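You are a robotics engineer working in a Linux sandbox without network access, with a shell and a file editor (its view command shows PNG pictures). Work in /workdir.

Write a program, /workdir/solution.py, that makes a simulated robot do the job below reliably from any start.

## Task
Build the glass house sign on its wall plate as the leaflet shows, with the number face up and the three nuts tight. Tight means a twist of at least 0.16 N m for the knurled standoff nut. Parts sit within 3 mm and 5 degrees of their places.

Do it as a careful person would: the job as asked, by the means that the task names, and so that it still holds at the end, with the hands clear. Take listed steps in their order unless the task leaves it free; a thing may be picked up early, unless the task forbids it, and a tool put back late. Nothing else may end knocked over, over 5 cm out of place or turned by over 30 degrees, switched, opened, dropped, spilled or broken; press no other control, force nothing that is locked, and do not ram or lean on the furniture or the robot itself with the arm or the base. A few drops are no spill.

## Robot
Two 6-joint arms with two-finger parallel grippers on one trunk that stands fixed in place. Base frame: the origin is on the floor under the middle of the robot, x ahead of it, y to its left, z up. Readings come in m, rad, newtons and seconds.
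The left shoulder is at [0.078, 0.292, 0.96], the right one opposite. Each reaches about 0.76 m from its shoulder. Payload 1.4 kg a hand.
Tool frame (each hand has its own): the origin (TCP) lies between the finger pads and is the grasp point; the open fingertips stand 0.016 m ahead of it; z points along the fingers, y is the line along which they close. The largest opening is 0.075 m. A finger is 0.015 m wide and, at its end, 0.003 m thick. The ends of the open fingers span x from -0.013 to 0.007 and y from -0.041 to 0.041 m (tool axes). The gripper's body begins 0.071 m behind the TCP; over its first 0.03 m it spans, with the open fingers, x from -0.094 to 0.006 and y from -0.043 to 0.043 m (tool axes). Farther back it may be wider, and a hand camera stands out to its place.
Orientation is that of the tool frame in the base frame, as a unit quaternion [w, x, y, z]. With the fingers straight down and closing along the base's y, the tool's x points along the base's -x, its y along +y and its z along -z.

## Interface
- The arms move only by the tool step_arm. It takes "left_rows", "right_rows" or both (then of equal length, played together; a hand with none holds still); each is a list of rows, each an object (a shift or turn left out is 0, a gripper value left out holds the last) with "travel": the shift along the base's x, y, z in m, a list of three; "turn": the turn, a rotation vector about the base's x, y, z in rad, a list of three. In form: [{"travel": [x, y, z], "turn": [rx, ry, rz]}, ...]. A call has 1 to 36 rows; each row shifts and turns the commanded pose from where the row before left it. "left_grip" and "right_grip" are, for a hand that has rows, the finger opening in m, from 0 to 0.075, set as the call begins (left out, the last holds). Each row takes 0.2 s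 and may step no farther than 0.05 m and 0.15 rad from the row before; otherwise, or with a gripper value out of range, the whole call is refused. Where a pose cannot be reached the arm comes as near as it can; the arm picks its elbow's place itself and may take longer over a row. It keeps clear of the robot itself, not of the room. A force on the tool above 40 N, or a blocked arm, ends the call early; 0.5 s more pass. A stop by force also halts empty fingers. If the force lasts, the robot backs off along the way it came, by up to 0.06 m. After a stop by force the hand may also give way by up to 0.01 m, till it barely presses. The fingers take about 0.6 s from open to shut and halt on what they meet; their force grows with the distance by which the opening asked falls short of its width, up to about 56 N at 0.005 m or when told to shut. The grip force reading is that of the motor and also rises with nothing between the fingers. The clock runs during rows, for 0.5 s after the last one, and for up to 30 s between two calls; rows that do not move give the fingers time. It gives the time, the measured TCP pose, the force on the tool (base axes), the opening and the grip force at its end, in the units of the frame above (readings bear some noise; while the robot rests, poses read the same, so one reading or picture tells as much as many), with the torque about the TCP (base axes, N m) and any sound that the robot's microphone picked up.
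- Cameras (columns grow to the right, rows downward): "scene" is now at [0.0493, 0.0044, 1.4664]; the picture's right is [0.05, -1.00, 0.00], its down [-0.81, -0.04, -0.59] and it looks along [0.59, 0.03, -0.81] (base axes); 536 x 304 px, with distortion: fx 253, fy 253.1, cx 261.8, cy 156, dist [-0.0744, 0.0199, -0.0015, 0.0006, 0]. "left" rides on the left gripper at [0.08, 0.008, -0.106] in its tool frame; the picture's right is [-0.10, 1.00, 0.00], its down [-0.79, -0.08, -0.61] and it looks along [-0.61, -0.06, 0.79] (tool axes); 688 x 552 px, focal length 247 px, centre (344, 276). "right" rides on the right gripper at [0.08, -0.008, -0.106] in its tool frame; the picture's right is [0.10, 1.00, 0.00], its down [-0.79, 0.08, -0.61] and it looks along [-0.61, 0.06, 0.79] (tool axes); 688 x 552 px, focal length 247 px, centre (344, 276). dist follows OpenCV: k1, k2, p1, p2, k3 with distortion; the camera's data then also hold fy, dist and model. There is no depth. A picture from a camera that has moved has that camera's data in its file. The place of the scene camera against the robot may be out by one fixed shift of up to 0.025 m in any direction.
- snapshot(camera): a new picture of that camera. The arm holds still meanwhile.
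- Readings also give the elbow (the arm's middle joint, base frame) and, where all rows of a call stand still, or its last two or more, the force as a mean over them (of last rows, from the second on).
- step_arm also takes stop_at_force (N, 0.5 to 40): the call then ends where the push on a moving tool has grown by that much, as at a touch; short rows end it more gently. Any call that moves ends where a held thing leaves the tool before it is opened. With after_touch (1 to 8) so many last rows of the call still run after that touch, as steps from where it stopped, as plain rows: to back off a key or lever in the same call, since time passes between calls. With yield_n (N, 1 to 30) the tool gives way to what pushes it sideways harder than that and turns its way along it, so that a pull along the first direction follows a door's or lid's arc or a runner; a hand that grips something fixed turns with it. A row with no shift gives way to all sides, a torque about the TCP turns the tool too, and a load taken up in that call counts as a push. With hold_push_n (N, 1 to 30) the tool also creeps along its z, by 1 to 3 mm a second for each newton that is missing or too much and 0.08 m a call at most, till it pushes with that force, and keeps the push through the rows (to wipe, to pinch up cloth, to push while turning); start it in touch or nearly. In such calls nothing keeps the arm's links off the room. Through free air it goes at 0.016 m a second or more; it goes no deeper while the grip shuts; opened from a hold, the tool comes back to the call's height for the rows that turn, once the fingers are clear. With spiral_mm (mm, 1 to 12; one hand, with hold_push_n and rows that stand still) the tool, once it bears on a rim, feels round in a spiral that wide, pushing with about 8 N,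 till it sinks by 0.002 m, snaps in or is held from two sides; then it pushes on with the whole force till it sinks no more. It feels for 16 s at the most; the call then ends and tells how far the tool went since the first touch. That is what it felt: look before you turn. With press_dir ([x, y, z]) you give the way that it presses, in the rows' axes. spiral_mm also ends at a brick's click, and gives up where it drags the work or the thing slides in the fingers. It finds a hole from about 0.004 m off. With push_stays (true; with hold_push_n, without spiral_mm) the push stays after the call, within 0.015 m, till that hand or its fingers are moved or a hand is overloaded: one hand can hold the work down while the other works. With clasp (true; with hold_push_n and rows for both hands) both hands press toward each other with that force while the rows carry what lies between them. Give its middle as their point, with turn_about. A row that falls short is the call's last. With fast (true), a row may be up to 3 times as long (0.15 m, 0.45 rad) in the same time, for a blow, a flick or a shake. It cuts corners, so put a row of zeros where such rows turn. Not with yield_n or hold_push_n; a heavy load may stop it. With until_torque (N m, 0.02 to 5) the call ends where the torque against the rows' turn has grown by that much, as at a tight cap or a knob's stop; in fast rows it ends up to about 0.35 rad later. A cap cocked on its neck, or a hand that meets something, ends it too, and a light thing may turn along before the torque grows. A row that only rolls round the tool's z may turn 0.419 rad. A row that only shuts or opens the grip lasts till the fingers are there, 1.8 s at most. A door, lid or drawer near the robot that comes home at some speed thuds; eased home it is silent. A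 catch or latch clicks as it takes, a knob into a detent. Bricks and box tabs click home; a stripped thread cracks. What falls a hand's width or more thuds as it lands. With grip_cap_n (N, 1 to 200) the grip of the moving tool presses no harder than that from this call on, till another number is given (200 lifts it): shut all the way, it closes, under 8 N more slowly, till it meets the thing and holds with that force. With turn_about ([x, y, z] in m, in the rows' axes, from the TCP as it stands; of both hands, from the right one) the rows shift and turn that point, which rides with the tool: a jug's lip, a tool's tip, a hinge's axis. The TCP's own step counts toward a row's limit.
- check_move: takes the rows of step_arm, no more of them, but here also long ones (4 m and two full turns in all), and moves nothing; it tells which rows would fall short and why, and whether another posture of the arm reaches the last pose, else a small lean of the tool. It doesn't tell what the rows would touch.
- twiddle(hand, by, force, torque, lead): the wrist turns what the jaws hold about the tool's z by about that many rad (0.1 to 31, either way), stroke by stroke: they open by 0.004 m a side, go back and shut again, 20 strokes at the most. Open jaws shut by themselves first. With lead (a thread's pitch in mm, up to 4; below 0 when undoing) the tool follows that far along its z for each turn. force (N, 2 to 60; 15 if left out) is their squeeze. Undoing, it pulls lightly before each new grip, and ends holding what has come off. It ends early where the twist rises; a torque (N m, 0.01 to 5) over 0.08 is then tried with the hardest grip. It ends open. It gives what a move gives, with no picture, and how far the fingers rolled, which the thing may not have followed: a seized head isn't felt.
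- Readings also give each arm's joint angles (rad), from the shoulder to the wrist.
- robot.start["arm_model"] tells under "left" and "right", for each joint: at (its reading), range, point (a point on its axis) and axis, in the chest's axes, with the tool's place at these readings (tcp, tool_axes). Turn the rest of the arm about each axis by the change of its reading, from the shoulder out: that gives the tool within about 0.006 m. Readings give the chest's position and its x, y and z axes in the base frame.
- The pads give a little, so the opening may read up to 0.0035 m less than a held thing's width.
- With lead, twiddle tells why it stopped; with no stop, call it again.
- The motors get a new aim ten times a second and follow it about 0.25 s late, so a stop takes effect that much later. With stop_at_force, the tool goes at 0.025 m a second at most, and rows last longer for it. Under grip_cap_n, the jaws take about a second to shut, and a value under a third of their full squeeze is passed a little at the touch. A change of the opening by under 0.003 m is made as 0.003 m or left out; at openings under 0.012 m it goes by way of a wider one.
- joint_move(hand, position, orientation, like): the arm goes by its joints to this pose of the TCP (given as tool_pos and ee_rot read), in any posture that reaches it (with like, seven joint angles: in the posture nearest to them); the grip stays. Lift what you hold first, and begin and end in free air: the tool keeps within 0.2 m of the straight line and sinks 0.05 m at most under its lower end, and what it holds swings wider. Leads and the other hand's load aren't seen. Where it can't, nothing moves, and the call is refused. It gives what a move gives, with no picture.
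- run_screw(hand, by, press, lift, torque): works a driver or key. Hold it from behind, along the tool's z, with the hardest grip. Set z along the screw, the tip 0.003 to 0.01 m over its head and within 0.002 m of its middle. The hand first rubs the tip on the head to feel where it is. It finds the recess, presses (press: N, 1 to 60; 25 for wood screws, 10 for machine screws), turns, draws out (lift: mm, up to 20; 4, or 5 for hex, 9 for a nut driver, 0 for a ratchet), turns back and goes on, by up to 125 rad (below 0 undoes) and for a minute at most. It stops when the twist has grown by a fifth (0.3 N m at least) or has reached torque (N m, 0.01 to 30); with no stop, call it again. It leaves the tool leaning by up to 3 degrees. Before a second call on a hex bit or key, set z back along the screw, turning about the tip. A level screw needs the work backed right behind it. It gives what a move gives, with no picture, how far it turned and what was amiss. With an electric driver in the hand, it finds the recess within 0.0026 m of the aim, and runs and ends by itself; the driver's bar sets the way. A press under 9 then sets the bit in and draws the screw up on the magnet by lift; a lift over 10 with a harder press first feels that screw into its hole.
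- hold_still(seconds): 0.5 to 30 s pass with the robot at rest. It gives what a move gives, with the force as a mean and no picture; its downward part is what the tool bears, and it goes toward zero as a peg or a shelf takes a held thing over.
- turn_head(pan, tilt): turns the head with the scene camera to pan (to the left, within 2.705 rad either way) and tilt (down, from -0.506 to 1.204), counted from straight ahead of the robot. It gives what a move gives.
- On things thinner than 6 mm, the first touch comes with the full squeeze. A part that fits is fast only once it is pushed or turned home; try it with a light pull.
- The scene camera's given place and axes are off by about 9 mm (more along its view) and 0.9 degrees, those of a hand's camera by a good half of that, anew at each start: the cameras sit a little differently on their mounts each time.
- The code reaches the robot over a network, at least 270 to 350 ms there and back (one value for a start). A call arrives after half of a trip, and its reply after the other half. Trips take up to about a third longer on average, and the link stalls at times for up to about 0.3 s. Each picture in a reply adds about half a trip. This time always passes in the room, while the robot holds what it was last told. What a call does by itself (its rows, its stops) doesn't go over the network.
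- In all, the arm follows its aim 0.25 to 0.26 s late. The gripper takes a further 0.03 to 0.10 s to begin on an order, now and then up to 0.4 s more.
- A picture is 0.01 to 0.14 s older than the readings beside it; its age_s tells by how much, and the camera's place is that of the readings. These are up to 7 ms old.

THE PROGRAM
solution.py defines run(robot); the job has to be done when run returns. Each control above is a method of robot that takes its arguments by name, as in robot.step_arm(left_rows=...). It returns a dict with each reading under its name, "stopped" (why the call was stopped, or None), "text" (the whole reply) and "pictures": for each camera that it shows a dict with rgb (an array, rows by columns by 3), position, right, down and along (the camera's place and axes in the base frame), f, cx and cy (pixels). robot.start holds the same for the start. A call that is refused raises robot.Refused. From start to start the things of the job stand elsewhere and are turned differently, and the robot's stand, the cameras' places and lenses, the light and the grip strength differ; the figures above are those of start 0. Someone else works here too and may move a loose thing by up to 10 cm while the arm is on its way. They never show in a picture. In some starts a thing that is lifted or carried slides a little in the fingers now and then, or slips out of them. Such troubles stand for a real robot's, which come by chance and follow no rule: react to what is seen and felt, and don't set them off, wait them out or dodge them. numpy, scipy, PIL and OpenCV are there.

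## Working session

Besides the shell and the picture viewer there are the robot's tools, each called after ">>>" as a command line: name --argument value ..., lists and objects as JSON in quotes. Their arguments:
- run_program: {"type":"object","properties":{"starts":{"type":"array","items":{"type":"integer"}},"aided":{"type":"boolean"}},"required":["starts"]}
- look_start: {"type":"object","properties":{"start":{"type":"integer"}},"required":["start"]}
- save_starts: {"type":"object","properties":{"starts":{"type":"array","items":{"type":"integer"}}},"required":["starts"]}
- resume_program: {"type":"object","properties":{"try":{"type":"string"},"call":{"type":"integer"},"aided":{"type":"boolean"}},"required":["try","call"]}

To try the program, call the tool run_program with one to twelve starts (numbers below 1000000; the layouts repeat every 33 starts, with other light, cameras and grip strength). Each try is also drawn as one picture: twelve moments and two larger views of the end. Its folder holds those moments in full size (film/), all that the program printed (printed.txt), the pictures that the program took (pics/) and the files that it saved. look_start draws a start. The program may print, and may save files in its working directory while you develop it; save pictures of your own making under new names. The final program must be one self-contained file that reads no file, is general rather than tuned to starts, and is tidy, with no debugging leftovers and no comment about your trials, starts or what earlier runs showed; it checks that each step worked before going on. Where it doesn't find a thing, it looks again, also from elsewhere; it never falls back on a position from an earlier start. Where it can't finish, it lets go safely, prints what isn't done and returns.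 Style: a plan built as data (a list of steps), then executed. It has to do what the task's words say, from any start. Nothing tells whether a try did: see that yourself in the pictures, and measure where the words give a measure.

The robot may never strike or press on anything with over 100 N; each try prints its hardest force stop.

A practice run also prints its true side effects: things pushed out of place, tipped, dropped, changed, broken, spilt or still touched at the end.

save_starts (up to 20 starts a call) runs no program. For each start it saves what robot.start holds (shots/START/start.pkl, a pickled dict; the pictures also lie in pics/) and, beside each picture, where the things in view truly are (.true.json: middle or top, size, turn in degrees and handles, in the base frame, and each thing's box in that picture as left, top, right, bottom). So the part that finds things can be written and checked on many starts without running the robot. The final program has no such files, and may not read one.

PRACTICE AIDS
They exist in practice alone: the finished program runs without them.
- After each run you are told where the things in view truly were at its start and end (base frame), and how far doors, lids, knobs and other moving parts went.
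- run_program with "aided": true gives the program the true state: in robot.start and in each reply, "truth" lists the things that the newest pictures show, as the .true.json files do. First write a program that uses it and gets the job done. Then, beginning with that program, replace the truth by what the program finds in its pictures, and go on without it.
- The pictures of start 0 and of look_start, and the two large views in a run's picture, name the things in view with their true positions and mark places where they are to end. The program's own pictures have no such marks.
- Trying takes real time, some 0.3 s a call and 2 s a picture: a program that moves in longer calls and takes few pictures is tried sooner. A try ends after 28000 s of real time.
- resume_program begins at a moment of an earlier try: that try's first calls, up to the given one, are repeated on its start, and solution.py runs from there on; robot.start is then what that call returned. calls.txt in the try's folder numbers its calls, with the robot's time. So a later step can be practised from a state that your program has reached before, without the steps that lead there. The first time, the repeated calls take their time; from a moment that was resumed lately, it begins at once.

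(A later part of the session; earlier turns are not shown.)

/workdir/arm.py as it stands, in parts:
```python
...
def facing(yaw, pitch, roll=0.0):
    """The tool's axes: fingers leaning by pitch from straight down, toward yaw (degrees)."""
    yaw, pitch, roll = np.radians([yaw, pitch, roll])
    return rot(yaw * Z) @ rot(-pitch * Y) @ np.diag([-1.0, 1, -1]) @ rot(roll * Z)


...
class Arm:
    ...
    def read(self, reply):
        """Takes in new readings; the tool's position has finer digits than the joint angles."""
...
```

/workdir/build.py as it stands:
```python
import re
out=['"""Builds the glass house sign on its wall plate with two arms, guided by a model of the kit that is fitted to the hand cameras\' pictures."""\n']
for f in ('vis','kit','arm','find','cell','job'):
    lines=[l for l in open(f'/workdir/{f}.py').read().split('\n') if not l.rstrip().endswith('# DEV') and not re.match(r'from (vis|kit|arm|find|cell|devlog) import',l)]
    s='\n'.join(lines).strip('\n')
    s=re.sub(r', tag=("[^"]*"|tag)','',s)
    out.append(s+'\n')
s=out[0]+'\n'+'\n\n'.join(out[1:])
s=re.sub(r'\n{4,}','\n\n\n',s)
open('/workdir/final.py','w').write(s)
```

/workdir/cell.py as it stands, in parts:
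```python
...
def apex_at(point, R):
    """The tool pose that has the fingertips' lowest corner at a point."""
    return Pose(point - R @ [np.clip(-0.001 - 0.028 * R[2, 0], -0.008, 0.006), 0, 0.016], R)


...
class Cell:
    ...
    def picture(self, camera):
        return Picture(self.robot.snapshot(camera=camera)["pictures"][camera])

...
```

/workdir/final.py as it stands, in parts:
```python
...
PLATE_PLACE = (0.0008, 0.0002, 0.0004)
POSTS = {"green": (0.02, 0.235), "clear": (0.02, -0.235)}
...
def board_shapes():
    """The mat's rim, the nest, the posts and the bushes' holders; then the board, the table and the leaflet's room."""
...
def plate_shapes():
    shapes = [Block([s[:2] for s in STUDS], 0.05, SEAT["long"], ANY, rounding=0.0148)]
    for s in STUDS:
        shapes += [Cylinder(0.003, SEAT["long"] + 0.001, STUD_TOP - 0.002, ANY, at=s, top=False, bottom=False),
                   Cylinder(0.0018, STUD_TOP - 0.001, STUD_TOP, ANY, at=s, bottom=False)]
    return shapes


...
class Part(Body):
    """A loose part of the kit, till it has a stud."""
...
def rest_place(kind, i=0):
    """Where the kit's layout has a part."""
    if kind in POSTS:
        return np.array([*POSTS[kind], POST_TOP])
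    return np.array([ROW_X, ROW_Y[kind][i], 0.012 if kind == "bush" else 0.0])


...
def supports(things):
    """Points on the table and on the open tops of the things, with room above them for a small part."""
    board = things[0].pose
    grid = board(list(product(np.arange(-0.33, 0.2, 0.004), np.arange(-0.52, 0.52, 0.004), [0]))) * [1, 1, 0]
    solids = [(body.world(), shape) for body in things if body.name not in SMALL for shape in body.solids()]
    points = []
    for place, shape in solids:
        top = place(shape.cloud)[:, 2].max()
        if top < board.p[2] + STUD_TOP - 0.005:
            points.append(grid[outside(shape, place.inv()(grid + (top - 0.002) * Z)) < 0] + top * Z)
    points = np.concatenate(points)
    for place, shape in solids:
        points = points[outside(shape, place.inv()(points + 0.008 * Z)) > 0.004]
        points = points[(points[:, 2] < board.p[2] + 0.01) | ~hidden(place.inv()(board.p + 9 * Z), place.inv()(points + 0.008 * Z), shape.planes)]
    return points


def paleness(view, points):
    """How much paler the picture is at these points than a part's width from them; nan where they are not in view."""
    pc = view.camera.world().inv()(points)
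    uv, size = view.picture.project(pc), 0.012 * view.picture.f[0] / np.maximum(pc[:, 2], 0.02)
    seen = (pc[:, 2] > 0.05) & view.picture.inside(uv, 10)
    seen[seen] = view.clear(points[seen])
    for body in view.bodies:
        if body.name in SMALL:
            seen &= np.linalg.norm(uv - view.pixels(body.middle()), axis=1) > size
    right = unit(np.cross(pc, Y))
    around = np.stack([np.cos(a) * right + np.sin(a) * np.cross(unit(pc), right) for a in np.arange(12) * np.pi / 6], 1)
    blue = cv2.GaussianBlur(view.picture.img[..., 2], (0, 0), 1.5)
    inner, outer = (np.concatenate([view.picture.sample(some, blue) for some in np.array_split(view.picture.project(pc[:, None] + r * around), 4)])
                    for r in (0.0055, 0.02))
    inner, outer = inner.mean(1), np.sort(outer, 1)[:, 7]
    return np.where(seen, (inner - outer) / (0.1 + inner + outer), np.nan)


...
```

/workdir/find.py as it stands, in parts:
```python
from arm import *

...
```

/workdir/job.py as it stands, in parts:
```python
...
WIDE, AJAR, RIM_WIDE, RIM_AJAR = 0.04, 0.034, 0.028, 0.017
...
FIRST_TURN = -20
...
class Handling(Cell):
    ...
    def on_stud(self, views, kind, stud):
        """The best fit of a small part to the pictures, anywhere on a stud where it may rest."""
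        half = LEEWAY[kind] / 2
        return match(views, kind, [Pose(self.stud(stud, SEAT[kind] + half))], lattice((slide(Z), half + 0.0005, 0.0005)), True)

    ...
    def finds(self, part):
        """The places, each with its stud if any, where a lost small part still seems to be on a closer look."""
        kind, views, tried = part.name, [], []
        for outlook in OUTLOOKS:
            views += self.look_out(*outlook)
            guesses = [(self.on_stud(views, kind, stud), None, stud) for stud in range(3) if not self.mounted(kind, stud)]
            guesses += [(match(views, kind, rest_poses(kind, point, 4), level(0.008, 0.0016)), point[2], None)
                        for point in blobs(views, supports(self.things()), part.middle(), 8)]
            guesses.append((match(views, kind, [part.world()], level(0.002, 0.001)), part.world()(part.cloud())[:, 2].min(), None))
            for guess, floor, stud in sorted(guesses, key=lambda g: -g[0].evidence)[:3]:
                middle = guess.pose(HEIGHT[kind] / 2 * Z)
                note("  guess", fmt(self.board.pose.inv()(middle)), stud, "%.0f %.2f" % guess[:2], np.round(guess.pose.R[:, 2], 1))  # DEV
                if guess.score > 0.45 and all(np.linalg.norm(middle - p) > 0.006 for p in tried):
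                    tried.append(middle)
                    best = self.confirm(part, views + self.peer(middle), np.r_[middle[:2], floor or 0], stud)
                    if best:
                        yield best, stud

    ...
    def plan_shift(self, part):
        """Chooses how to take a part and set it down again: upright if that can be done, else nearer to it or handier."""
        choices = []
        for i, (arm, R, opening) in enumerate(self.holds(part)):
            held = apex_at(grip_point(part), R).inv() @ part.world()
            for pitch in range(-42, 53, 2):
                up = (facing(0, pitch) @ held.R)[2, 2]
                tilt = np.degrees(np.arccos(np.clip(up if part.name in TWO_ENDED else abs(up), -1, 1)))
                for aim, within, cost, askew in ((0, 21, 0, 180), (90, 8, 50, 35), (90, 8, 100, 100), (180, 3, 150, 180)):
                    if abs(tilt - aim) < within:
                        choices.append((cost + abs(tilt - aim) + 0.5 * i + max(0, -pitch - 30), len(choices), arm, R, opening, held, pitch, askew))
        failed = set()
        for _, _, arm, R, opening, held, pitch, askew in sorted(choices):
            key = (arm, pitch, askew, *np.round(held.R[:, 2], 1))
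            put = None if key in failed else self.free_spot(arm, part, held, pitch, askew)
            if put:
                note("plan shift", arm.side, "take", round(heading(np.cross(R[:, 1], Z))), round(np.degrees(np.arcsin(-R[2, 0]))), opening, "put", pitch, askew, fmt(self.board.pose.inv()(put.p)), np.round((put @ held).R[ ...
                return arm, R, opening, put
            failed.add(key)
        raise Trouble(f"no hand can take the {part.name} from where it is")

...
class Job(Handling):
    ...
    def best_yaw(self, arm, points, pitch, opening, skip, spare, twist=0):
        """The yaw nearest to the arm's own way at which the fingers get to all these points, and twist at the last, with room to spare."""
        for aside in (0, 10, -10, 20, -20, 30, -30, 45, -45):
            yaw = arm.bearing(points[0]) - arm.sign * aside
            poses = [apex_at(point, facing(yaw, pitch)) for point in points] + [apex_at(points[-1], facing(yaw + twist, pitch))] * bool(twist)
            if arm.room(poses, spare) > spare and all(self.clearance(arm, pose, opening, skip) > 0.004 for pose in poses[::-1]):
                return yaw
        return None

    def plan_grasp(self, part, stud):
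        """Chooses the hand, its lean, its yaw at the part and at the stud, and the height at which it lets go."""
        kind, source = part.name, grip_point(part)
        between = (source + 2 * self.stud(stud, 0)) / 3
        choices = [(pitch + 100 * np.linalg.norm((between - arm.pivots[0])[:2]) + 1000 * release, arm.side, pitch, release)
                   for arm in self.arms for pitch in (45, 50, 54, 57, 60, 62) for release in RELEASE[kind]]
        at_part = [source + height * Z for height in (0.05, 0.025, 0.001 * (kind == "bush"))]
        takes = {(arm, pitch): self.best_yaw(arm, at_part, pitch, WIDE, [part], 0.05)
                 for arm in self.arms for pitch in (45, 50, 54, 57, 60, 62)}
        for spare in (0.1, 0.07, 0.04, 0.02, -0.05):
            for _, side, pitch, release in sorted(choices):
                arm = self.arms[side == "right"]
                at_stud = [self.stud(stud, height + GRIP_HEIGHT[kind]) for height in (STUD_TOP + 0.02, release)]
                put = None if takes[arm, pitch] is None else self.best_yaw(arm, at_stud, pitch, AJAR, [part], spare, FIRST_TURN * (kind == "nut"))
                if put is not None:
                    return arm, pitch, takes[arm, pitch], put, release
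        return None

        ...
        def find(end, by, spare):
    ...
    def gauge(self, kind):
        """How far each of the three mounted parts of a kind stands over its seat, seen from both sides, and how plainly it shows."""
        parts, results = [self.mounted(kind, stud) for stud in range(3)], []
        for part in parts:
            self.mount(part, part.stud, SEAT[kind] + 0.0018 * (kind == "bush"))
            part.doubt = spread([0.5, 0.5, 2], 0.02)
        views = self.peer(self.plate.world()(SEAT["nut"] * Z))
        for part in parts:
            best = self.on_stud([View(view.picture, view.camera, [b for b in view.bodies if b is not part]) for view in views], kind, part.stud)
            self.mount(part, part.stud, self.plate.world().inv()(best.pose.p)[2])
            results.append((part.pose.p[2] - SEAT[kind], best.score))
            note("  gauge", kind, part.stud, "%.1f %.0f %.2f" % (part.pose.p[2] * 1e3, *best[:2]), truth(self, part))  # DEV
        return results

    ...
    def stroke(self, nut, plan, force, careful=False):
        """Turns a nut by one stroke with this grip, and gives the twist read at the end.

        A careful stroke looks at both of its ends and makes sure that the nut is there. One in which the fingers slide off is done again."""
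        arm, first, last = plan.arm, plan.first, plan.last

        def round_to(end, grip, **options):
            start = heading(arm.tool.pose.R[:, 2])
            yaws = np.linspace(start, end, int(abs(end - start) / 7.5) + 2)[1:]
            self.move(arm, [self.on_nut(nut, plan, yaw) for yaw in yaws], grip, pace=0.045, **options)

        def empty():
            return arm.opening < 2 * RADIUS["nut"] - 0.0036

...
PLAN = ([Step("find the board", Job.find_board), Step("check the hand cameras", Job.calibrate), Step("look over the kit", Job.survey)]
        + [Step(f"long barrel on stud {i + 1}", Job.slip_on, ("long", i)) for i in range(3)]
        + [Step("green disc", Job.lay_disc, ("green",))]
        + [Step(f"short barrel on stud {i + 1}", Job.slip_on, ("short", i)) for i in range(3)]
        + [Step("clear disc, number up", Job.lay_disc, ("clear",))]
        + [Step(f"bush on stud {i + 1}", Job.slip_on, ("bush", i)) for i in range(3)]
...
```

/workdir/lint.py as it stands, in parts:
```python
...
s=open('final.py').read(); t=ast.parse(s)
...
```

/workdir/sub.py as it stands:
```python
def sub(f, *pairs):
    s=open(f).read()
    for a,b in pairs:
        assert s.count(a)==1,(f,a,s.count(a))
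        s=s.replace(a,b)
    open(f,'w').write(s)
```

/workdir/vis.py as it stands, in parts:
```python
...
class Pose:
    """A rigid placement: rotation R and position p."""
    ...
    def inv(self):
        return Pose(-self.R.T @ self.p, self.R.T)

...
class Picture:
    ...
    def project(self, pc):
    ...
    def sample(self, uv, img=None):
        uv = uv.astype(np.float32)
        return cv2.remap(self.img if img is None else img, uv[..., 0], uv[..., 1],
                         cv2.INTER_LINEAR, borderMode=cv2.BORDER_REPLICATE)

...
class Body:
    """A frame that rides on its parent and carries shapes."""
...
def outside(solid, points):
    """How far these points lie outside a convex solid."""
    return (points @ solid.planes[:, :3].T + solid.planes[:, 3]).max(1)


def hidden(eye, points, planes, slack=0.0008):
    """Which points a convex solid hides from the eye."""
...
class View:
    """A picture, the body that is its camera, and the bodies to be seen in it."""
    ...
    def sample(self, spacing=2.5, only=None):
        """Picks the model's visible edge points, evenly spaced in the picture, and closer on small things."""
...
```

```bash
cd /workdir; export OMP_NUM_THREADS=1; cat > tmp/e.py <<'E'
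import sys; sys.path.insert(0,'/workdir')
from sub import sub
sub('find.py',
('''        points = points[outside(shape, place.inv()(points + 0.008 * Z)) > 0.004]
        points = points[(points[:, 2] < board.p[2] + 0.01) | ~hidden(place.inv()(board.p + 9 * Z), place.inv()(points + 0.008 * Z), shape.planes)]
''','''        middles = place.inv()(points + 0.008 * Z)
        roofed = hidden(place.inv()(board.p + 9 * Z), middles, shape.planes) & (points[:, 2] >= board.p[2] + 0.01)
        points = points[(outside(shape, middles) > 0.004) & ~roofed]
'''),
('''    inner, outer = (np.concatenate([view.picture.sample(some, blue) for some in np.array_split(view.picture.project(pc[:, None] + r * around), 4)])
                    for r in (0.0055, 0.02))
''','''    rings = (view.picture.project(pc[:, None] + radius * around) for radius in (0.0055, 0.02))
    inner, outer = (np.concatenate([view.picture.sample(some, blue) for some in np.array_split(ring, 4)]) for ring in rings)
'''))
sub('job.py',
('''                        choices.append((cost + abs(tilt - aim) + 0.5 * i + max(0, -pitch - 30), len(choices), arm, R, opening, held, pitch, askew))
''','''                        cost += abs(tilt - aim) + 0.5 * i + max(0, -pitch - 30)
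                        choices.append((cost, len(choices), arm, R, opening, held, pitch, askew))
'''),
('''            poses = [apex_at(point, facing(yaw, pitch)) for point in points] + [apex_at(points[-1], facing(yaw + twist, pitch))] * bool(twist)
''','''            poses = [apex_at(point, facing(yaw, pitch)) for point in points]
            if twist:
                poses.append(apex_at(points[-1], facing(yaw + twist, pitch)))
'''),
('''                put = None if takes[arm, pitch] is None else self.best_yaw(arm, at_stud, pitch, AJAR, [part], spare, FIRST_TURN * (kind == "nut"))
''','''                twist = FIRST_TURN if kind == "nut" else 0
                put = None if takes[arm, pitch] is None else self.best_yaw(arm, at_stud, pitch, AJAR, [part], spare, twist)
'''),
('''            best = self.on_stud([View(view.picture, view.camera, [b for b in view.bodies if b is not part]) for view in views], kind, part.stud)
''','''            without = [View(view.picture, view.camera, [body for body in view.bodies if body is not part]) for view in views]
            best = self.on_stud(without, kind, part.stud)
'''),
('''        A careful stroke looks at both of its ends and makes sure that the nut is there. One in which the fingers slide off is done again."""
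''','''        A careful stroke looks at both of its ends and makes sure that the nut is there.
        One in which the fingers slide off is done again."""
'''))
sub('build.py',
('''out=['"""Builds the glass house sign on its wall plate with two arms, guided by a model of the kit that is fitted to the hand cameras\\' pictures."""\\n']''',
'''out=[\'\'\'"""Builds the glass house sign on its wall plate.

The arms' readings are too coarse for the job, so a model of the kit is fitted to the edges in the hand cameras'
pictures, which shows where the hands and the parts truly are. One hand works while the other's camera watches.
The steps are listed in PLAN, at the end of the file.
"""
\'\'\']
TITLES=dict(vis='Geometry, and fitting a model to pictures',kit='The kit and the gripper',arm='The arms',find='Searching for loose parts',cell='Moving and looking',job='The job')'''),
('''    out.append(s+'\\n')''','''    head='# ---- '+TITLES[f]+' '+'-'*(100-len(TITLES[f]))+'\\n\\n'
    if f=='vis': s=s.replace('X, Y, Z = np.eye(3)\\n',head+'X, Y, Z = np.eye(3)\\n')
    else: s=head+('\\n' if s.startswith('def') else '')+s
    out.append(s+'\\n')'''))
E
python tmp/e.py; python build.py; python lint.py; head -24 final.py; grep -A4 -B3 "^# ----" final.py | cut -c1-120 | tail -42; (python t_dry.py 0 | grep -v ^Nut > tmp/f0.txt & python t_dry.py 1 | grep -v ^Nut > tmp/f1.txt; wait); cat tmp/f0.txt tmp/f1.txt
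python - <<'E'
import sys; sys.path.insert(0,'/workdir'); sys.path.insert(0,'/workdir/old/v8')
import importlib.util, numpy as np
import final
from final import *
b=Body("board", Pose([.6,0,.76]), None, board_shapes()); p=Body("plate", Pose(PLATE_PLACE), b, plate_shapes()); parts=[Part(k, Pose(rest_place(k)), b) for k in POSTS]
A=final.supports([b,p]+parts)
src=open('/workdir/old/v8/find.py').read().replace('from arm import *','from final import *'); g={}; exec(src,g)
B=g['supports']([b,p]+parts); print(A.shape,B.shape,np.allclose(A,B))
E
cp final.py solution.py; mkdir -p old/v9; cp vis.py kit.py arm.py find.py cell.py job.py final.py old/v9
```

```text
unused in sides {'eye'}
unused in edges {'eye'}
unused top []
undefined set()
attrs never read set()
twice []
long lines 0 140
"""Builds the glass house sign on its wall plate.

The arms' readings are too coarse for the job, so a model of the kit is fitted to the edges in the hand cameras'
pictures, which shows where the hands and the parts truly are. One hand works while the other's camera watches.
The steps are listed in PLAN, at the end of the file.
"""

from collections import namedtuple
from functools import cached_property, lru_cache
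from itertools import cycle, product

import cv2
import numpy as np
from scipy.ndimage import gaussian_filter1d
from scipy.spatial import ConvexHull
from scipy.spatial.distance import cdist
from scipy.spatial.transform import Rotation

# ---- Geometry, and fitting a model to pictures -----------------------------------------------------------

X, Y, Z = np.eye(3)


def rot(w):

# ---- The kit and the gripper -----------------------------------------------------------------------------

# The kit, in the board's frame: its origin is on the mat under the wall plate's middle.
STUDS = [0.05 * np.array([np.cos(a), np.sin(a), 0]) for a in np.radians([0, 120, 240])]
MAT_TOP = 0.76
--
    return [Lump(housing), Lump(np.r_[box((0.0, -0.006, -0.098), (0.008, 0.006, -0.082)), mount.p + box([-0.006] * 3, [0


# ---- The arms --------------------------------------------------------------------------------------------

JOINTS = [0, 1, 3, 4, 5, 6]
FRICTION = np.radians([0.16, 0.33, 0.27, 0.24, 0.22, 0.2])
PLAY = np.radians([0.13, 0, 0, 0, 0, 0])
--
        return pose


# ---- Searching for loose parts ---------------------------------------------------------------------------


def supports(things):
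    """Points on the table and on the open tops of the things, with room above them for a small part."""
--
    disc.pose = disc.pose @ marks.pose


# ---- Moving and looking ----------------------------------------------------------------------------------

TRAVEL_HEIGHT = 0.147
# How far before and above a point the fingertips stand for a close look at it, and the hand's pitch; the best first.
PEERS = [(0, 0.05, 28), (0.02, 0.06, 38), (0.05, 0.09, 42), (0.09, 0.09, 40), (0.09, 0.14, 45), (0.14, 0.11, 40), (0.19,
--
        return views


# ---- The job ---------------------------------------------------------------------------------------------

# How high over an upright part's origin the fingertips take it.
GRIP_HEIGHT = {"long": 0.013, "short": 0.006, "bush": -0.0005, "nut": 0.006}
# Heights at which a part may be let go on its stud, the best first.
(0.5, 0) True sim 1170 cpu 60
(0.55, 0) True sim 1150 cpu 51
(0.6, -0.1) True sim 1145 cpu 25
(0.65, -0.05) True sim 1192 cpu 18
(0.65, 0) True sim 1298 cpu 21
(0.6, -0.05) True sim 1157 cpu 25
(0.657, 0) True sim 1381 cpu 22
(0.5, 0.1) True sim 1140 cpu 77
(0.55, 0.05) True sim 1163 cpu 60
(0.6, 0.1) True sim 1162 cpu 24
(0.65, 0.1) True sim 1223 cpu 18
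(0.6, 0) True sim 1174 cpu 24
(0.6, 0.05) True sim 1139 cpu 24
(0.492, 0) True sim 1173 cpu 44
(33125, 3) (33125, 3) True
```

>>> run_program --starts '[100,125,101,106,102,116,112,107,105,103,127,130]' --aided false

```text
start 100: the program ran to its end; ended at 1530 s after 626 calls; force stops 0; side effects: none; picture: runs/028_start100/film.png
truly, at the start (base frame, m): green drilled disc middle [0.52, 0.235, 0.822], turned -90.0 degrees; clear number disc middle [0.52, -0.235, 0.822], turned -90.0 degrees; long standoff barrel middle [0.37, 0.206, 0.774], turned 0.0 degrees; short standoff barrel middle [0.37, 0.05, 0.768], turned 0.0 degrees; white nylon bush middle [0.37, -0.05, 0.772], turned 0.0 degrees; long standoff barrel middle [0.37, 0.258, 0.774], turned 0.0 degrees; short standoff barrel middle [0.37, 0.102, 0.768], turned 0.0 degrees; white nylon bush middle [0.37, -0.102, 0.772], turned 0.0 degrees; long standoff barrel middle [0.37, 0.31, 0.774], turned 0.0 degrees; short standoff barrel middle [0.37, 0.154, 0.768], turned 0.0 degrees; white nylon bush middle [0.37, -0.154, 0.772], turned 0.0 degrees; knurled standoff nut middle [0.37, -0.206, 0.767], turned 0.0 degrees; knurled standoff nut middle [0.37, -0.258, 0.767], turned 0.0 degrees; knurled standoff nut middle [0.37, -0.31, 0.767], turned 0.0 degrees; steel wall plate middle [0.512, 0.0, 0.847], turned -90.0 degrees; sign work board middle [0.48, 0.0, 0.78], turned -90.0 degrees
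truly, at the end (base frame, m): green drilled disc middle [0.5, 0.0, 0.846], turned -92.0 degrees; clear number disc middle [0.5, -0.001, 0.867], turned -92.0 degrees; short standoff barrel middle [0.551, -0.001, 0.857], turned 5.0 degrees; white nylon bush middle [0.55, -0.002, 0.87], turned -6.0 degrees; short standoff barrel middle [0.477, 0.044, 0.857], turned 1.0 degrees; white nylon bush middle [0.476, 0.043, 0.87], turned -10.0 degrees; long standoff barrel middle [0.474, -0.042, 0.83], turned -43.0 degrees; short standoff barrel middle [0.474, -0.042, 0.857], turned -16.0 degrees; white nylon bush middle [0.474, -0.043, 0.87], turned -1.0 degrees; knurled standoff nut middle [0.55, -0.001, 0.882], turned -4.0 degrees; knurled standoff nut middle [0.476, 0.044, 0.882], turned 5.0 degrees; knurled standoff nut middle [0.474, -0.043, 0.882], turned -4.0 degrees; steel wall plate middle [0.513, 0.0, 0.847], turned -92.0 degrees
Nut 1 holds against a twist of 0.38 N m.
Nut 2 holds against a twist of 0.22 N m.
Nut 3 holds against a twist of 0.32 N m.
The sign is built and its nuts are tight.

start 125: the program ran to its end; ended at 1478 s after 631 calls; force stops 0; side effects: none; picture: runs/028_start125/film.png
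truly, at the start (base frame, m): green drilled disc middle [0.52, 0.335, 0.822], turned -90.0 degrees; clear number disc middle [0.52, -0.135, 0.822], turned -90.0 degrees; long standoff barrel middle [0.37, 0.306, 0.774], turned 0.0 degrees; short standoff barrel middle [0.37, 0.15, 0.768], turned 0.0 degrees; white nylon bush middle [0.37, 0.05, 0.772], turned 0.0 degrees; long standoff barrel middle [0.37, 0.358, 0.774], turned 0.0 degrees; short standoff barrel middle [0.37, 0.202, 0.768], turned 0.0 degrees; white nylon bush middle [0.37, -0.002, 0.772], turned 0.0 degrees; long standoff barrel middle [0.37, 0.41, 0.774], turned 0.0 degrees; short standoff barrel middle [0.37, 0.254, 0.768], turned 0.0 degrees; white nylon bush middle [0.37, -0.054, 0.772], turned 0.0 degrees; knurled standoff nut middle [0.37, -0.106, 0.767], turned 0.0 degrees; knurled standoff nut middle [0.37, -0.158, 0.767], turned 0.0 degrees; knurled standoff nut middle [0.37, -0.21, 0.767], turned 0.0 degrees; steel wall plate middle [0.512, 0.1, 0.847], turned -90.0 degrees; sign work board middle [0.48, 0.1, 0.78], turned -90.0 degrees
truly, at the end (base frame, m): green drilled disc middle [0.503, 0.101, 0.846], turned -92.0 degrees; clear number disc middle [0.501, 0.099, 0.867], turned -91.0 degrees; short standoff barrel middle [0.55, 0.098, 0.857], turned 2.0 degrees; white nylon bush middle [0.55, 0.098, 0.87], turned 13.0 degrees; long standoff barrel middle [0.477, 0.144, 0.83], turned -32.0 degrees; short standoff barrel middle [0.477, 0.144, 0.857], turned -5.0 degrees; white nylon bush middle [0.477, 0.144, 0.87], turned 20.0 degrees; long standoff barrel middle [0.474, 0.057, 0.83], turned -51.0 degrees; short standoff barrel middle [0.474, 0.057, 0.857], turned -23.0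 degrees; white nylon bush middle [0.474, 0.057, 0.87], turned 17.0 degrees; knurled standoff nut middle [0.55, 0.099, 0.882], turned -4.0 degrees; knurled standoff nut middle [0.476, 0.144, 0.882], turned 3.0 degrees; knurled standoff nut middle [0.474, 0.057, 0.882], turned -6.0 degrees; steel wall plate middle [0.513, 0.1, 0.847], turned -92.0 degrees; sign work board middle [0.48, 0.1, 0.78], turned -90.0 degrees
Nut 1 holds against a twist of 0.34 N m.
Nut 2 holds against a twist of 0.45 N m.
Nut 3 holds against a twist of 0.49 N m.
The sign is built and its nuts are tight.

start 101: the program ran to its end; ended at 1618 s after 648 calls; force stops 0; side effects: none; picture: runs/028_start101/film.png
truly, at the start (base frame, m): green drilled disc middle [0.57, 0.235, 0.822], turned -90.0 degrees; clear number disc middle [0.57, -0.235, 0.822], turned -90.0 degrees; long standoff barrel middle [0.42, 0.206, 0.774], turned 0.0 degrees; short standoff barrel middle [0.42, 0.05, 0.768], turned 0.0 degrees; white nylon bush middle [0.42, -0.05, 0.772], turned 0.0 degrees; long standoff barrel middle [0.42, 0.258, 0.774], turned 0.0 degrees; short standoff barrel middle [0.42, 0.102, 0.768], turned 0.0 degrees; white nylon bush middle [0.42, -0.102, 0.772], turned 0.0 degrees; long standoff barrel middle [0.42, 0.31, 0.774], turned 0.0 degrees; short standoff barrel middle [0.42, 0.154, 0.768], turned 0.0 degrees; white nylon bush middle [0.42, -0.154, 0.772], turned 0.0 degrees; knurled standoff nut middle [0.42, -0.206, 0.767], turned 0.0 degrees; knurled standoff nut middle [0.42, -0.258, 0.767], turned 0.0 degrees; knurled standoff nut middle [0.42, -0.31, 0.767], turned 0.0 degrees; steel wall plate middle [0.562, 0.0, 0.847], turned -90.0 degrees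; sign work board middle [0.53, 0.0, 0.78], turned -90.0 degrees
truly, at the end (base frame, m): green drilled disc middle [0.55, 0.001, 0.846], turned -93.0 degrees; clear number disc middle [0.549, 0.0, 0.867], turned -92.0 degrees; short standoff barrel middle [0.6, -0.002, 0.857], turned 10.0 degrees; white nylon bush middle [0.6, -0.001, 0.87], turned 8.0 degrees; long standoff barrel middle [0.527, 0.045, 0.83], turned -31.0 degrees; short standoff barrel middle [0.526, 0.044, 0.857], turned -1.0 degrees; white nylon bush middle [0.527, 0.044, 0.87], turned 17.0 degrees; long standoff barrel middle [0.524, -0.043, 0.83], turned -38.0 degrees; short standoff barrel middle [0.523, -0.042, 0.857], turned -17.0 degrees; white nylon bush middle [0.524, -0.042, 0.87], turned 10.0 degrees; knurled standoff nut middle [0.6, -0.001, 0.882], turned -4.0 degrees; knurled standoff nut middle [0.526, 0.044, 0.882], turned -7.0 degrees; knurled standoff nut middle [0.524, -0.042, 0.882], turned -6.0 degrees
Nut 1 holds against a twist of 0.24 N m.
Nut 2 holds against a twist of 0.33 N m.
Nut 3 holds against a twist of 0.26 N m.
The sign is built and its nuts are tight.

start 106: the program ran to its end; ended at 1823 s after 700 calls; force stops 0; side effects: none; picture: runs/028_start106/film.png
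truly, at the start (base frame, m): green drilled disc middle [0.57, 0.285, 0.822], turned -90.0 degrees; clear number disc middle [0.57, -0.185, 0.822], turned -90.0 degrees; long standoff barrel middle [0.42, 0.256, 0.774], turned 0.0 degrees; short standoff barrel middle [0.42, 0.1, 0.768], turned 0.0 degrees; white nylon bush middle [0.42, 0.0, 0.772], turned 0.0 degrees; long standoff barrel middle [0.42, 0.308, 0.774], turned 0.0 degrees; short standoff barrel middle [0.42, 0.152, 0.768], turned 0.0 degrees; white nylon bush middle [0.42, -0.052, 0.772], turned 0.0 degrees; long standoff barrel middle [0.42, 0.36, 0.774], turned 0.0 degrees; short standoff barrel middle [0.42, 0.204, 0.768], turned 0.0 degrees; white nylon bush middle [0.42, -0.104, 0.772], turned 0.0 degrees; knurled standoff nut middle [0.42, -0.156, 0.767], turned 0.0 degrees; knurled standoff nut middle [0.42, -0.208, 0.767], turned 0.0 degrees; knurled standoff nut middle [0.42, -0.26, 0.767], turned 0.0 degrees; steel wall plate middle [0.562, 0.05, 0.847], turned -90.0 degrees; sign work board middle [0.53, 0.05, 0.78], turned -90.0 degrees
truly, at the end (base frame, m): green drilled disc middle [0.551, 0.05, 0.846], turned -92.0 degrees; clear number disc middle [0.55, 0.05, 0.867], turned -91.0 degrees; short standoff barrel middle [0.6, 0.049, 0.857], turned 3.0 degrees; white nylon bush middle [0.6, 0.049, 0.87], turned 12.0 degrees; long standoff barrel middle [0.527, 0.094, 0.83], turned -28.0 degrees; short standoff barrel middle [0.526, 0.094, 0.857], turned -2.0 degrees; white nylon bush middle [0.526, 0.094, 0.87], turned 10.0 degrees; long standoff barrel middle [0.524, 0.008, 0.83], turned -41.0 degrees; short standoff barrel middle [0.524, 0.008, 0.857], turned -18.0 degrees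; white nylon bush middle [0.524, 0.008, 0.87], turned 4.0 degrees; knurled standoff nut middle [0.6, 0.049, 0.882], turned -24.0 degrees; knurled standoff nut middle [0.526, 0.094, 0.882], turned 13.0 degrees; knurled standoff nut middle [0.524, 0.007, 0.882], turned 3.0 degrees; steel wall plate middle [0.563, 0.05, 0.847], turned -92.0 degrees
nut tight on stud 1: the nut turns on at 0.08 N m
Nut 1 holds against a twist of 0.21 N m.
Nut 2 holds against a twist of 0.20 N m.
Nut 3 holds against a twist of 0.21 N m.
The sign is built and its nuts are tight.

start 102: the program ran to its end; ended at 486 s after 264 calls; force stops 0; side effects: none; picture: runs/028_start102/film.png
truly, at the start (base frame, m): green drilled disc middle [0.62, 0.135, 0.822], turned -90.0 degrees; clear number disc middle [0.62, -0.335, 0.822], turned -90.0 degrees; long standoff barrel middle [0.47, 0.106, 0.774], turned 0.0 degrees; short standoff barrel middle [0.47, -0.05, 0.768], turned 0.0 degrees; white nylon bush middle [0.47, -0.15, 0.772], turned 0.0 degrees; long standoff barrel middle [0.47, 0.158, 0.774], turned 0.0 degrees; short standoff barrel middle [0.47, 0.002, 0.768], turned 0.0 degrees; white nylon bush middle [0.47, -0.202, 0.772], turned 0.0 degrees; long standoff barrel middle [0.47, 0.21, 0.774], turned 0.0 degrees; short standoff barrel middle [0.47, 0.054, 0.768], turned 0.0 degrees; white nylon bush middle [0.47, -0.254, 0.772], turned 0.0 degrees; knurled standoff nut middle [0.47, -0.306, 0.767], turned 0.0 degrees; knurled standoff nut middle [0.47, -0.358, 0.767], turned 0.0 degrees; knurled standoff nut middle [0.47, -0.41, 0.767], turned 0.0 degrees
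truly, at the end (base frame, m): green drilled disc middle [0.6, -0.1, 0.846], turned -90.0 degrees; clear number disc middle [0.666, -0.366, 0.808], turned -142.0 degrees; short standoff barrel middle [0.65, -0.101, 0.857], turned -14.0 degrees; white nylon bush middle [0.47, -0.15, 0.772], turned 0.0 degrees; long standoff barrel middle [0.576, -0.057, 0.83], turned -22.0 degrees; short standoff barrel middle [0.575, -0.057, 0.857], turned -12.0 degrees; white nylon bush middle [0.47, -0.202, 0.772], turned 0.0 degrees; long standoff barrel middle [0.575, -0.143, 0.83], turned -34.0 degrees; short standoff barrel middle [0.575, -0.143, 0.857], turned -20.0 degrees; white nylon bush middle [0.47, -0.254, 0.772], turned 0.0 degrees; knurled standoff nut middle [0.47, -0.306, 0.767], turned 0.0 degrees; knurled standoff nut middle [0.47, -0.358, 0.767], turned 0.0 degrees; knurled standoff nut middle [0.47, -0.41, 0.767], turned 0.0 degrees; steel wall plate middle [0.612, -0.1, 0.847], turned -90.0 degrees; sign work board middle [0.58, -0.1, 0.78], turned -90.0 degrees
long barrel on stud 3: the long is not where it should be
clear disc, number up: the fingers have missed the clear disc
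clear disc, number up: the clear disc is not to be found
clear disc, number up: the clear disc is not to be found
clear disc, number up: the clear disc is not to be found
Not done: clear disc, number up; bush on stud 1; bush on stud 2; bush on stud 3; bushes down in the glass; nut tight on stud 1; nut tight on stud 2; nut tight on stud 3; last look at the sign

start 116: the program ran to its end; ended at 1968 s after 801 calls; force stops 0; side effects: none; picture: runs/028_start116/film.png
truly, at the start (base frame, m): green drilled disc middle [0.62, 0.185, 0.822], turned -90.0 degrees; clear number disc middle [0.62, -0.285, 0.822], turned -90.0 degrees; long standoff barrel middle [0.47, 0.156, 0.774], turned 0.0 degrees; short standoff barrel middle [0.47, 0.0, 0.768], turned 0.0 degrees; white nylon bush middle [0.47, -0.1, 0.772], turned 0.0 degrees; long standoff barrel middle [0.47, 0.208, 0.774], turned 0.0 degrees; short standoff barrel middle [0.47, 0.052, 0.768], turned 0.0 degrees; white nylon bush middle [0.47, -0.152, 0.772], turned 0.0 degrees; long standoff barrel middle [0.47, 0.26, 0.774], turned 0.0 degrees; short standoff barrel middle [0.47, 0.104, 0.768], turned 0.0 degrees; white nylon bush middle [0.47, -0.204, 0.772], turned 0.0 degrees; knurled standoff nut middle [0.47, -0.256, 0.767], turned 0.0 degrees; knurled standoff nut middle [0.47, -0.308, 0.767], turned 0.0 degrees; knurled standoff nut middle [0.47, -0.36, 0.767], turned 0.0 degrees; steel wall plate middle [0.612, -0.05, 0.847], turned -90.0 degrees; sign work board middle [0.58, -0.05, 0.78], turned -90.0 degrees
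truly, at the end (base frame, m): green drilled disc middle [0.6, -0.049, 0.846], turned -92.0 degrees; clear number disc middle [0.599, -0.049, 0.867], turned -91.0 degrees; short standoff barrel middle [0.65, -0.051, 0.857], turned -15.0 degrees; white nylon bush middle [0.65, -0.051, 0.87], turned 1.0 degrees; long standoff barrel middle [0.577, -0.006, 0.83], turned -21.0 degrees; short standoff barrel middle [0.576, -0.005, 0.857], turned 9.0 degrees; white nylon bush middle [0.576, -0.005, 0.87], turned 14.0 degrees; long standoff barrel middle [0.574, -0.092, 0.83], turned -34.0 degrees; short standoff barrel middle [0.574, -0.092, 0.857], turned -22.0 degrees; white nylon bush middle [0.573, -0.092, 0.87], turned 3.0 degrees; knurled standoff nut middle [0.65, -0.051, 0.882], turned -25.0 degrees; knurled standoff nut middle [0.576, -0.006, 0.882], turned -2.0 degrees; knurled standoff nut middle [0.574, -0.092, 0.882], turned -11.0 degrees
nut tight on stud 1: the nut turns on at 0.12 N m
Nut 1 holds against a twist of 0.36 N m.
nut tight on stud 2: the nut is not where it should be
Nut 2 holds against a twist of 0.31 N m.
nut tight on stud 3: the nut turns on at 0.20 N m
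Nut 3 holds against a twist of 0.24 N m.
The sign is built and its nuts are tight.

start 112: the program ran to its end; ended at 1520 s after 648 calls; force stops 0; side effects: none; picture: runs/028_start112/film.png
truly, at the start (base frame, m): green drilled disc middle [0.62, 0.235, 0.822], turned -90.0 degrees; clear number disc middle [0.62, -0.235, 0.822], turned -90.0 degrees; long standoff barrel middle [0.47, 0.206, 0.774], turned 0.0 degrees; short standoff barrel middle [0.47, 0.05, 0.768], turned 0.0 degrees; white nylon bush middle [0.47, -0.05, 0.772], turned 0.0 degrees; long standoff barrel middle [0.47, 0.258, 0.774], turned 0.0 degrees; short standoff barrel middle [0.47, 0.102, 0.768], turned 0.0 degrees; white nylon bush middle [0.47, -0.102, 0.772], turned 0.0 degrees; long standoff barrel middle [0.47, 0.31, 0.774], turned 0.0 degrees; short standoff barrel middle [0.47, 0.154, 0.768], turned 0.0 degrees; white nylon bush middle [0.47, -0.154, 0.772], turned 0.0 degrees; knurled standoff nut middle [0.47, -0.206, 0.767], turned 0.0 degrees; knurled standoff nut middle [0.47, -0.258, 0.767], turned 0.0 degrees; knurled standoff nut middle [0.47, -0.31, 0.767], turned 0.0 degrees
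truly, at the end (base frame, m): green drilled disc middle [0.6, 0.0, 0.846], turned -92.0 degrees; clear number disc middle [0.6, -0.001, 0.867], turned -91.0 degrees; short standoff barrel middle [0.65, -0.001, 0.857], turned 2.0 degrees; white nylon bush middle [0.65, -0.001, 0.87], turned 10.0 degrees; long standoff barrel middle [0.576, 0.044, 0.83], turned -25.0 degrees; short standoff barrel middle [0.577, 0.044, 0.857], turned -1.0 degrees; white nylon bush middle [0.576, 0.044, 0.87], turned -2.0 degrees; long standoff barrel middle [0.574, -0.042, 0.83], turned -36.0 degrees; short standoff barrel middle [0.574, -0.042, 0.857], turned -14.0 degrees; white nylon bush middle [0.574, -0.043, 0.87], turned 0.0 degrees; knurled standoff nut middle [0.65, -0.001, 0.882], turned -2.0 degrees; knurled standoff nut middle [0.576, 0.044, 0.882], turned 7.0 degrees; knurled standoff nut middle [0.574, -0.043, 0.882], turned -9.0 degrees
Nut 1 holds against a twist of 0.31 N m.
Nut 2 holds against a twist of 0.26 N m.
Nut 3 holds against a twist of 0.21 N m.
The sign is built and its nuts are tight.

start 107: the program ran to its end; ended at 1923 s after 760 calls; force stops 0; side effects: none; picture: runs/028_start107/film.png
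truly, at the start (base frame, m): green drilled disc middle [0.62, 0.285, 0.822], turned -90.0 degrees; clear number disc middle [0.62, -0.185, 0.822], turned -90.0 degrees; long standoff barrel middle [0.47, 0.256, 0.774], turned 0.0 degrees; short standoff barrel middle [0.47, 0.1, 0.768], turned 0.0 degrees; white nylon bush middle [0.47, 0.0, 0.772], turned 0.0 degrees; long standoff barrel middle [0.47, 0.308, 0.774], turned 0.0 degrees; short standoff barrel middle [0.47, 0.152, 0.768], turned 0.0 degrees; white nylon bush middle [0.47, -0.052, 0.772], turned 0.0 degrees; long standoff barrel middle [0.47, 0.36, 0.774], turned 0.0 degrees; short standoff barrel middle [0.47, 0.204, 0.768], turned 0.0 degrees; white nylon bush middle [0.47, -0.104, 0.772], turned 0.0 degrees; knurled standoff nut middle [0.47, -0.156, 0.767], turned 0.0 degrees; knurled standoff nut middle [0.47, -0.208, 0.767], turned 0.0 degrees; knurled standoff nut middle [0.47, -0.26, 0.767], turned 0.0 degrees; steel wall plate middle [0.612, 0.05, 0.847], turned -90.0 degrees; sign work board middle [0.58, 0.05, 0.78], turned -90.0 degrees
truly, at the end (base frame, m): green drilled disc middle [0.6, 0.05, 0.846], turned -93.0 degrees; clear number disc middle [0.599, 0.05, 0.867], turned -91.0 degrees; short standoff barrel middle [0.65, 0.049, 0.857], turned 3.0 degrees; white nylon bush middle [0.65, 0.049, 0.87], turned 10.0 degrees; long standoff barrel middle [0.576, 0.094, 0.83], turned -24.0 degrees; short standoff barrel middle [0.576, 0.094, 0.857], turned -3.0 degrees; white nylon bush middle [0.576, 0.094, 0.87], turned 15.0 degrees; long standoff barrel middle [0.574, 0.008, 0.83], turned -39.0 degrees; short standoff barrel middle [0.574, 0.008, 0.857], turned -17.0 degrees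; white nylon bush middle [0.574, 0.007, 0.87], turned 7.0 degrees; knurled standoff nut middle [0.65, 0.049, 0.882], turned -32.0 degrees; knurled standoff nut middle [0.574, 0.007, 0.882], turned 0.0 degrees; knurled standoff nut middle [0.576, 0.094, 0.882], turned 5.0 degrees
Nut 1 holds against a twist of 0.34 N m.
nut tight on stud 2: the nut has slipped out of the fingers
Nut 2 holds against a twist of 0.29 N m.
nut tight on stud 3: the nut is not where it should be
nut tight on stud 3: the nut turns on at 0.14 N m
Nut 3 holds against a twist of 0.20 N m.
The sign is built and its nuts are tight.

start 105: the program ran to its end; ended at 1885 s after 750 calls; force stops 0; side effects: none; picture: runs/028_start105/film.png
truly, at the start (base frame, m): green drilled disc middle [0.62, 0.335, 0.822], turned -90.0 degrees; clear number disc middle [0.62, -0.135, 0.822], turned -90.0 degrees; long standoff barrel middle [0.47, 0.306, 0.774], turned 0.0 degrees; short standoff barrel middle [0.47, 0.15, 0.768], turned 0.0 degrees; white nylon bush middle [0.47, 0.05, 0.772], turned 0.0 degrees; long standoff barrel middle [0.47, 0.358, 0.774], turned 0.0 degrees; short standoff barrel middle [0.47, 0.202, 0.768], turned 0.0 degrees; white nylon bush middle [0.47, -0.002, 0.772], turned 0.0 degrees; long standoff barrel middle [0.47, 0.41, 0.774], turned 0.0 degrees; short standoff barrel middle [0.47, 0.254, 0.768], turned 0.0 degrees; white nylon bush middle [0.47, -0.054, 0.772], turned 0.0 degrees; knurled standoff nut middle [0.47, -0.106, 0.767], turned 0.0 degrees; knurled standoff nut middle [0.47, -0.158, 0.767], turned 0.0 degrees; knurled standoff nut middle [0.47, -0.21, 0.767], turned 0.0 degrees; steel wall plate middle [0.612, 0.1,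 0.847], turned -90.0 degrees; sign work board middle [0.58, 0.1, 0.78], turned -90.0 degrees
truly, at the end (base frame, m): green drilled disc middle [0.599, 0.1, 0.846], turned -92.0 degrees; clear number disc middle [0.6, 0.1, 0.867], turned -91.0 degrees; short standoff barrel middle [0.65, 0.099, 0.857], turned 1.0 degrees; white nylon bush middle [0.65, 0.099, 0.87], turned 13.0 degrees; long standoff barrel middle [0.577, 0.144, 0.83], turned -25.0 degrees; short standoff barrel middle [0.576, 0.144, 0.857], turned -5.0 degrees; white nylon bush middle [0.577, 0.144, 0.87], turned 17.0 degrees; long standoff barrel middle [0.574, 0.058, 0.83], turned -41.0 degrees; short standoff barrel middle [0.574, 0.058, 0.857], turned -20.0 degrees; white nylon bush middle [0.574, 0.057, 0.87], turned 12.0 degrees; knurled standoff nut middle [0.65, 0.099, 0.882], turned -26.0 degrees; knurled standoff nut middle [0.576, 0.144, 0.882], turned -16.0 degrees; knurled standoff nut middle [0.574, 0.057, 0.882], turned -7.0 degrees; steel wall plate middle [0.613, 0.1, 0.847], turned -92.0 degrees; sign work board middle [0.58, 0.1, 0.78], turned -90.0 degrees
long barrel on stud 1: the long has slipped out of the fingers
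Nut 1 holds against a twist of 0.31 N m.
nut tight on stud 2: the nut turns on at 0.15 N m
nut tight on stud 2: the nut turns on at 0.15 N m
Nut 2 holds against a twist of 0.21 N m.
Nut 3 holds against a twist of 0.24 N m.
The sign is built and its nuts are tight.

start 103: the program ran to its end; ended at 1496 s after 628 calls; force stops 0; side effects: none; picture: runs/028_start103/film.png
truly, at the start (base frame, m): green drilled disc middle [0.67, 0.185, 0.822], turned -90.0 degrees; clear number disc middle [0.67, -0.285, 0.822], turned -90.0 degrees; long standoff barrel middle [0.52, 0.156, 0.774], turned 0.0 degrees; short standoff barrel middle [0.52, 0.0, 0.768], turned 0.0 degrees; white nylon bush middle [0.52, -0.1, 0.772], turned 0.0 degrees; long standoff barrel middle [0.52, 0.208, 0.774], turned 0.0 degrees; short standoff barrel middle [0.52, 0.052, 0.768], turned 0.0 degrees; white nylon bush middle [0.52, -0.152, 0.772], turned 0.0 degrees; long standoff barrel middle [0.52, 0.26, 0.774], turned 0.0 degrees; short standoff barrel middle [0.52, 0.104, 0.768], turned 0.0 degrees; white nylon bush middle [0.52, -0.204, 0.772], turned 0.0 degrees; knurled standoff nut middle [0.52, -0.256, 0.767], turned 0.0 degrees; knurled standoff nut middle [0.52, -0.308, 0.767], turned 0.0 degrees; knurled standoff nut middle [0.52, -0.36, 0.767], turned 0.0 degrees
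truly, at the end (base frame, m): green drilled disc middle [0.648, -0.05, 0.846], turned -91.0 degrees; clear number disc middle [0.65, -0.049, 0.867], turned -92.0 degrees; short standoff barrel middle [0.7, -0.051, 0.857], turned -24.0 degrees; white nylon bush middle [0.7, -0.051, 0.87], turned 2.0 degrees; long standoff barrel middle [0.626, -0.006, 0.83], turned -17.0 degrees; short standoff barrel middle [0.626, -0.006, 0.857], turned 2.0 degrees; white nylon bush middle [0.626, -0.006, 0.87], turned 9.0 degrees; long standoff barrel middle [0.624, -0.092, 0.83], turned -32.0 degrees; short standoff barrel middle [0.624, -0.092, 0.857], turned -21.0 degrees; white nylon bush middle [0.624, -0.092, 0.87], turned 7.0 degrees; knurled standoff nut middle [0.7, -0.051, 0.882], turned -14.0 degrees; knurled standoff nut middle [0.626, -0.006, 0.882], turned 0.0 degrees; knurled standoff nut middle [0.624, -0.093, 0.882], turned -21.0 degrees
Nut 1 holds against a twist of 0.21 N m.
Nut 2 holds against a twist of 0.29 N m.
Nut 3 holds against a twist of 0.27 N m.
The sign is built and its nuts are tight.

start 127: the program ran to its end; ended at 1766 s after 758 calls; force stops 0; side effects: none; picture: runs/028_start127/film.png
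truly, at the start (base frame, m): green drilled disc middle [0.67, 0.235, 0.822], turned -90.0 degrees; clear number disc middle [0.67, -0.235, 0.822], turned -90.0 degrees; long standoff barrel middle [0.52, 0.206, 0.774], turned 0.0 degrees; short standoff barrel middle [0.52, 0.05, 0.768], turned 0.0 degrees; white nylon bush middle [0.52, -0.05, 0.772], turned 0.0 degrees; long standoff barrel middle [0.52, 0.258, 0.774], turned 0.0 degrees; short standoff barrel middle [0.52, 0.102, 0.768], turned 0.0 degrees; white nylon bush middle [0.52, -0.102, 0.772], turned 0.0 degrees; long standoff barrel middle [0.52, 0.31, 0.774], turned 0.0 degrees; short standoff barrel middle [0.52, 0.154, 0.768], turned 0.0 degrees; white nylon bush middle [0.52, -0.154, 0.772], turned 0.0 degrees; knurled standoff nut middle [0.52, -0.206, 0.767], turned 0.0 degrees; knurled standoff nut middle [0.52, -0.258, 0.767], turned 0.0 degrees; knurled standoff nut middle [0.52, -0.31, 0.767], turned 0.0 degrees; steel wall plate middle [0.662, 0.0, 0.847], turned -90.0 degrees; sign work board middle [0.63, 0.0, 0.78], turned -90.0 degrees
truly, at the end (base frame, m): green drilled disc middle [0.65, -0.001, 0.846], turned -93.0 degrees; clear number disc middle [0.65, -0.001, 0.867], turned -91.0 degrees; short standoff barrel middle [0.7, -0.001, 0.857], turned 4.0 degrees; white nylon bush middle [0.7, -0.002, 0.87], turned 10.0 degrees; long standoff barrel middle [0.627, 0.044, 0.83], turned -27.0 degrees; short standoff barrel middle [0.627, 0.044, 0.857], turned -1.0 degrees; white nylon bush middle [0.626, 0.044, 0.87], turned -7.0 degrees; long standoff barrel middle [0.625, -0.043, 0.83], turned -34.0 degrees; short standoff barrel middle [0.624, -0.043, 0.857], turned -20.0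 degrees; white nylon bush middle [0.624, -0.043, 0.87], turned -6.0 degrees; knurled standoff nut middle [0.7, -0.001, 0.882], turned -26.0 degrees; knurled standoff nut middle [0.626, 0.044, 0.882], turned 2.0 degrees; knurled standoff nut middle [0.624, -0.043, 0.882], turned -14.0 degrees
Nut 1 holds against a twist of 0.21 N m.
Nut 2 holds against a twist of 0.29 N m.
Nut 3 holds against a twist of 0.26 N m.
The sign is built and its nuts are tight.

start 130: the program ran to its end; ended at 1921 s after 779 calls; force stops 0; side effects: none; picture: runs/028_start130/film.png
truly, at the start (base frame, m): green drilled disc middle [0.67, 0.335, 0.822], turned -90.0 degrees; clear number disc middle [0.67, -0.135, 0.822], turned -90.0 degrees; long standoff barrel middle [0.52, 0.306, 0.774], turned 0.0 degrees; short standoff barrel middle [0.52, 0.15, 0.768], turned 0.0 degrees; white nylon bush middle [0.52, 0.05, 0.772], turned 0.0 degrees; long standoff barrel middle [0.52, 0.358, 0.774], turned 0.0 degrees; short standoff barrel middle [0.52, 0.202, 0.768], turned 0.0 degrees; white nylon bush middle [0.52, -0.002, 0.772], turned 0.0 degrees; long standoff barrel middle [0.52, 0.41, 0.774], turned 0.0 degrees; short standoff barrel middle [0.52, 0.254, 0.768], turned 0.0 degrees; white nylon bush middle [0.52, -0.054, 0.772], turned 0.0 degrees; knurled standoff nut middle [0.52, -0.106, 0.767], turned 0.0 degrees; knurled standoff nut middle [0.52, -0.158, 0.767], turned 0.0 degrees; knurled standoff nut middle [0.52, -0.21, 0.767], turned 0.0 degrees
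truly, at the end (base frame, m): green drilled disc middle [0.65, 0.1, 0.846], turned -93.0 degrees; clear number disc middle [0.651, 0.1, 0.867], turned -92.0 degrees; short standoff barrel middle [0.7, 0.099, 0.857], turned 0.0 degrees; white nylon bush middle [0.701, 0.099, 0.87], turned -2.0 degrees; long standoff barrel middle [0.627, 0.144, 0.83], turned -21.0 degrees; short standoff barrel middle [0.627, 0.144, 0.857], turned -5.0 degrees; white nylon bush middle [0.627, 0.144, 0.87], turned 16.0 degrees; long standoff barrel middle [0.624, 0.058, 0.83], turned -35.0 degrees; short standoff barrel middle [0.624, 0.057, 0.857], turned -19.0 degrees; white nylon bush middle [0.624, 0.058, 0.87], turned 6.0 degrees; knurled standoff nut middle [0.7, 0.099, 0.882], turned -30.0 degrees; knurled standoff nut middle [0.626, 0.144, 0.882], turned -13.0 degrees; knurled standoff nut middle [0.624, 0.058, 0.882], turned 15.0 degrees
Nut 1 holds against a twist of 0.31 N m.
Nut 2 holds against a twist of 0.21 N m.
nut tight on stud 3: the nut turns on at 0.18 N m
Nut 3 holds against a twist of 0.21 N m.
The sign is built and its nuts are tight.
```

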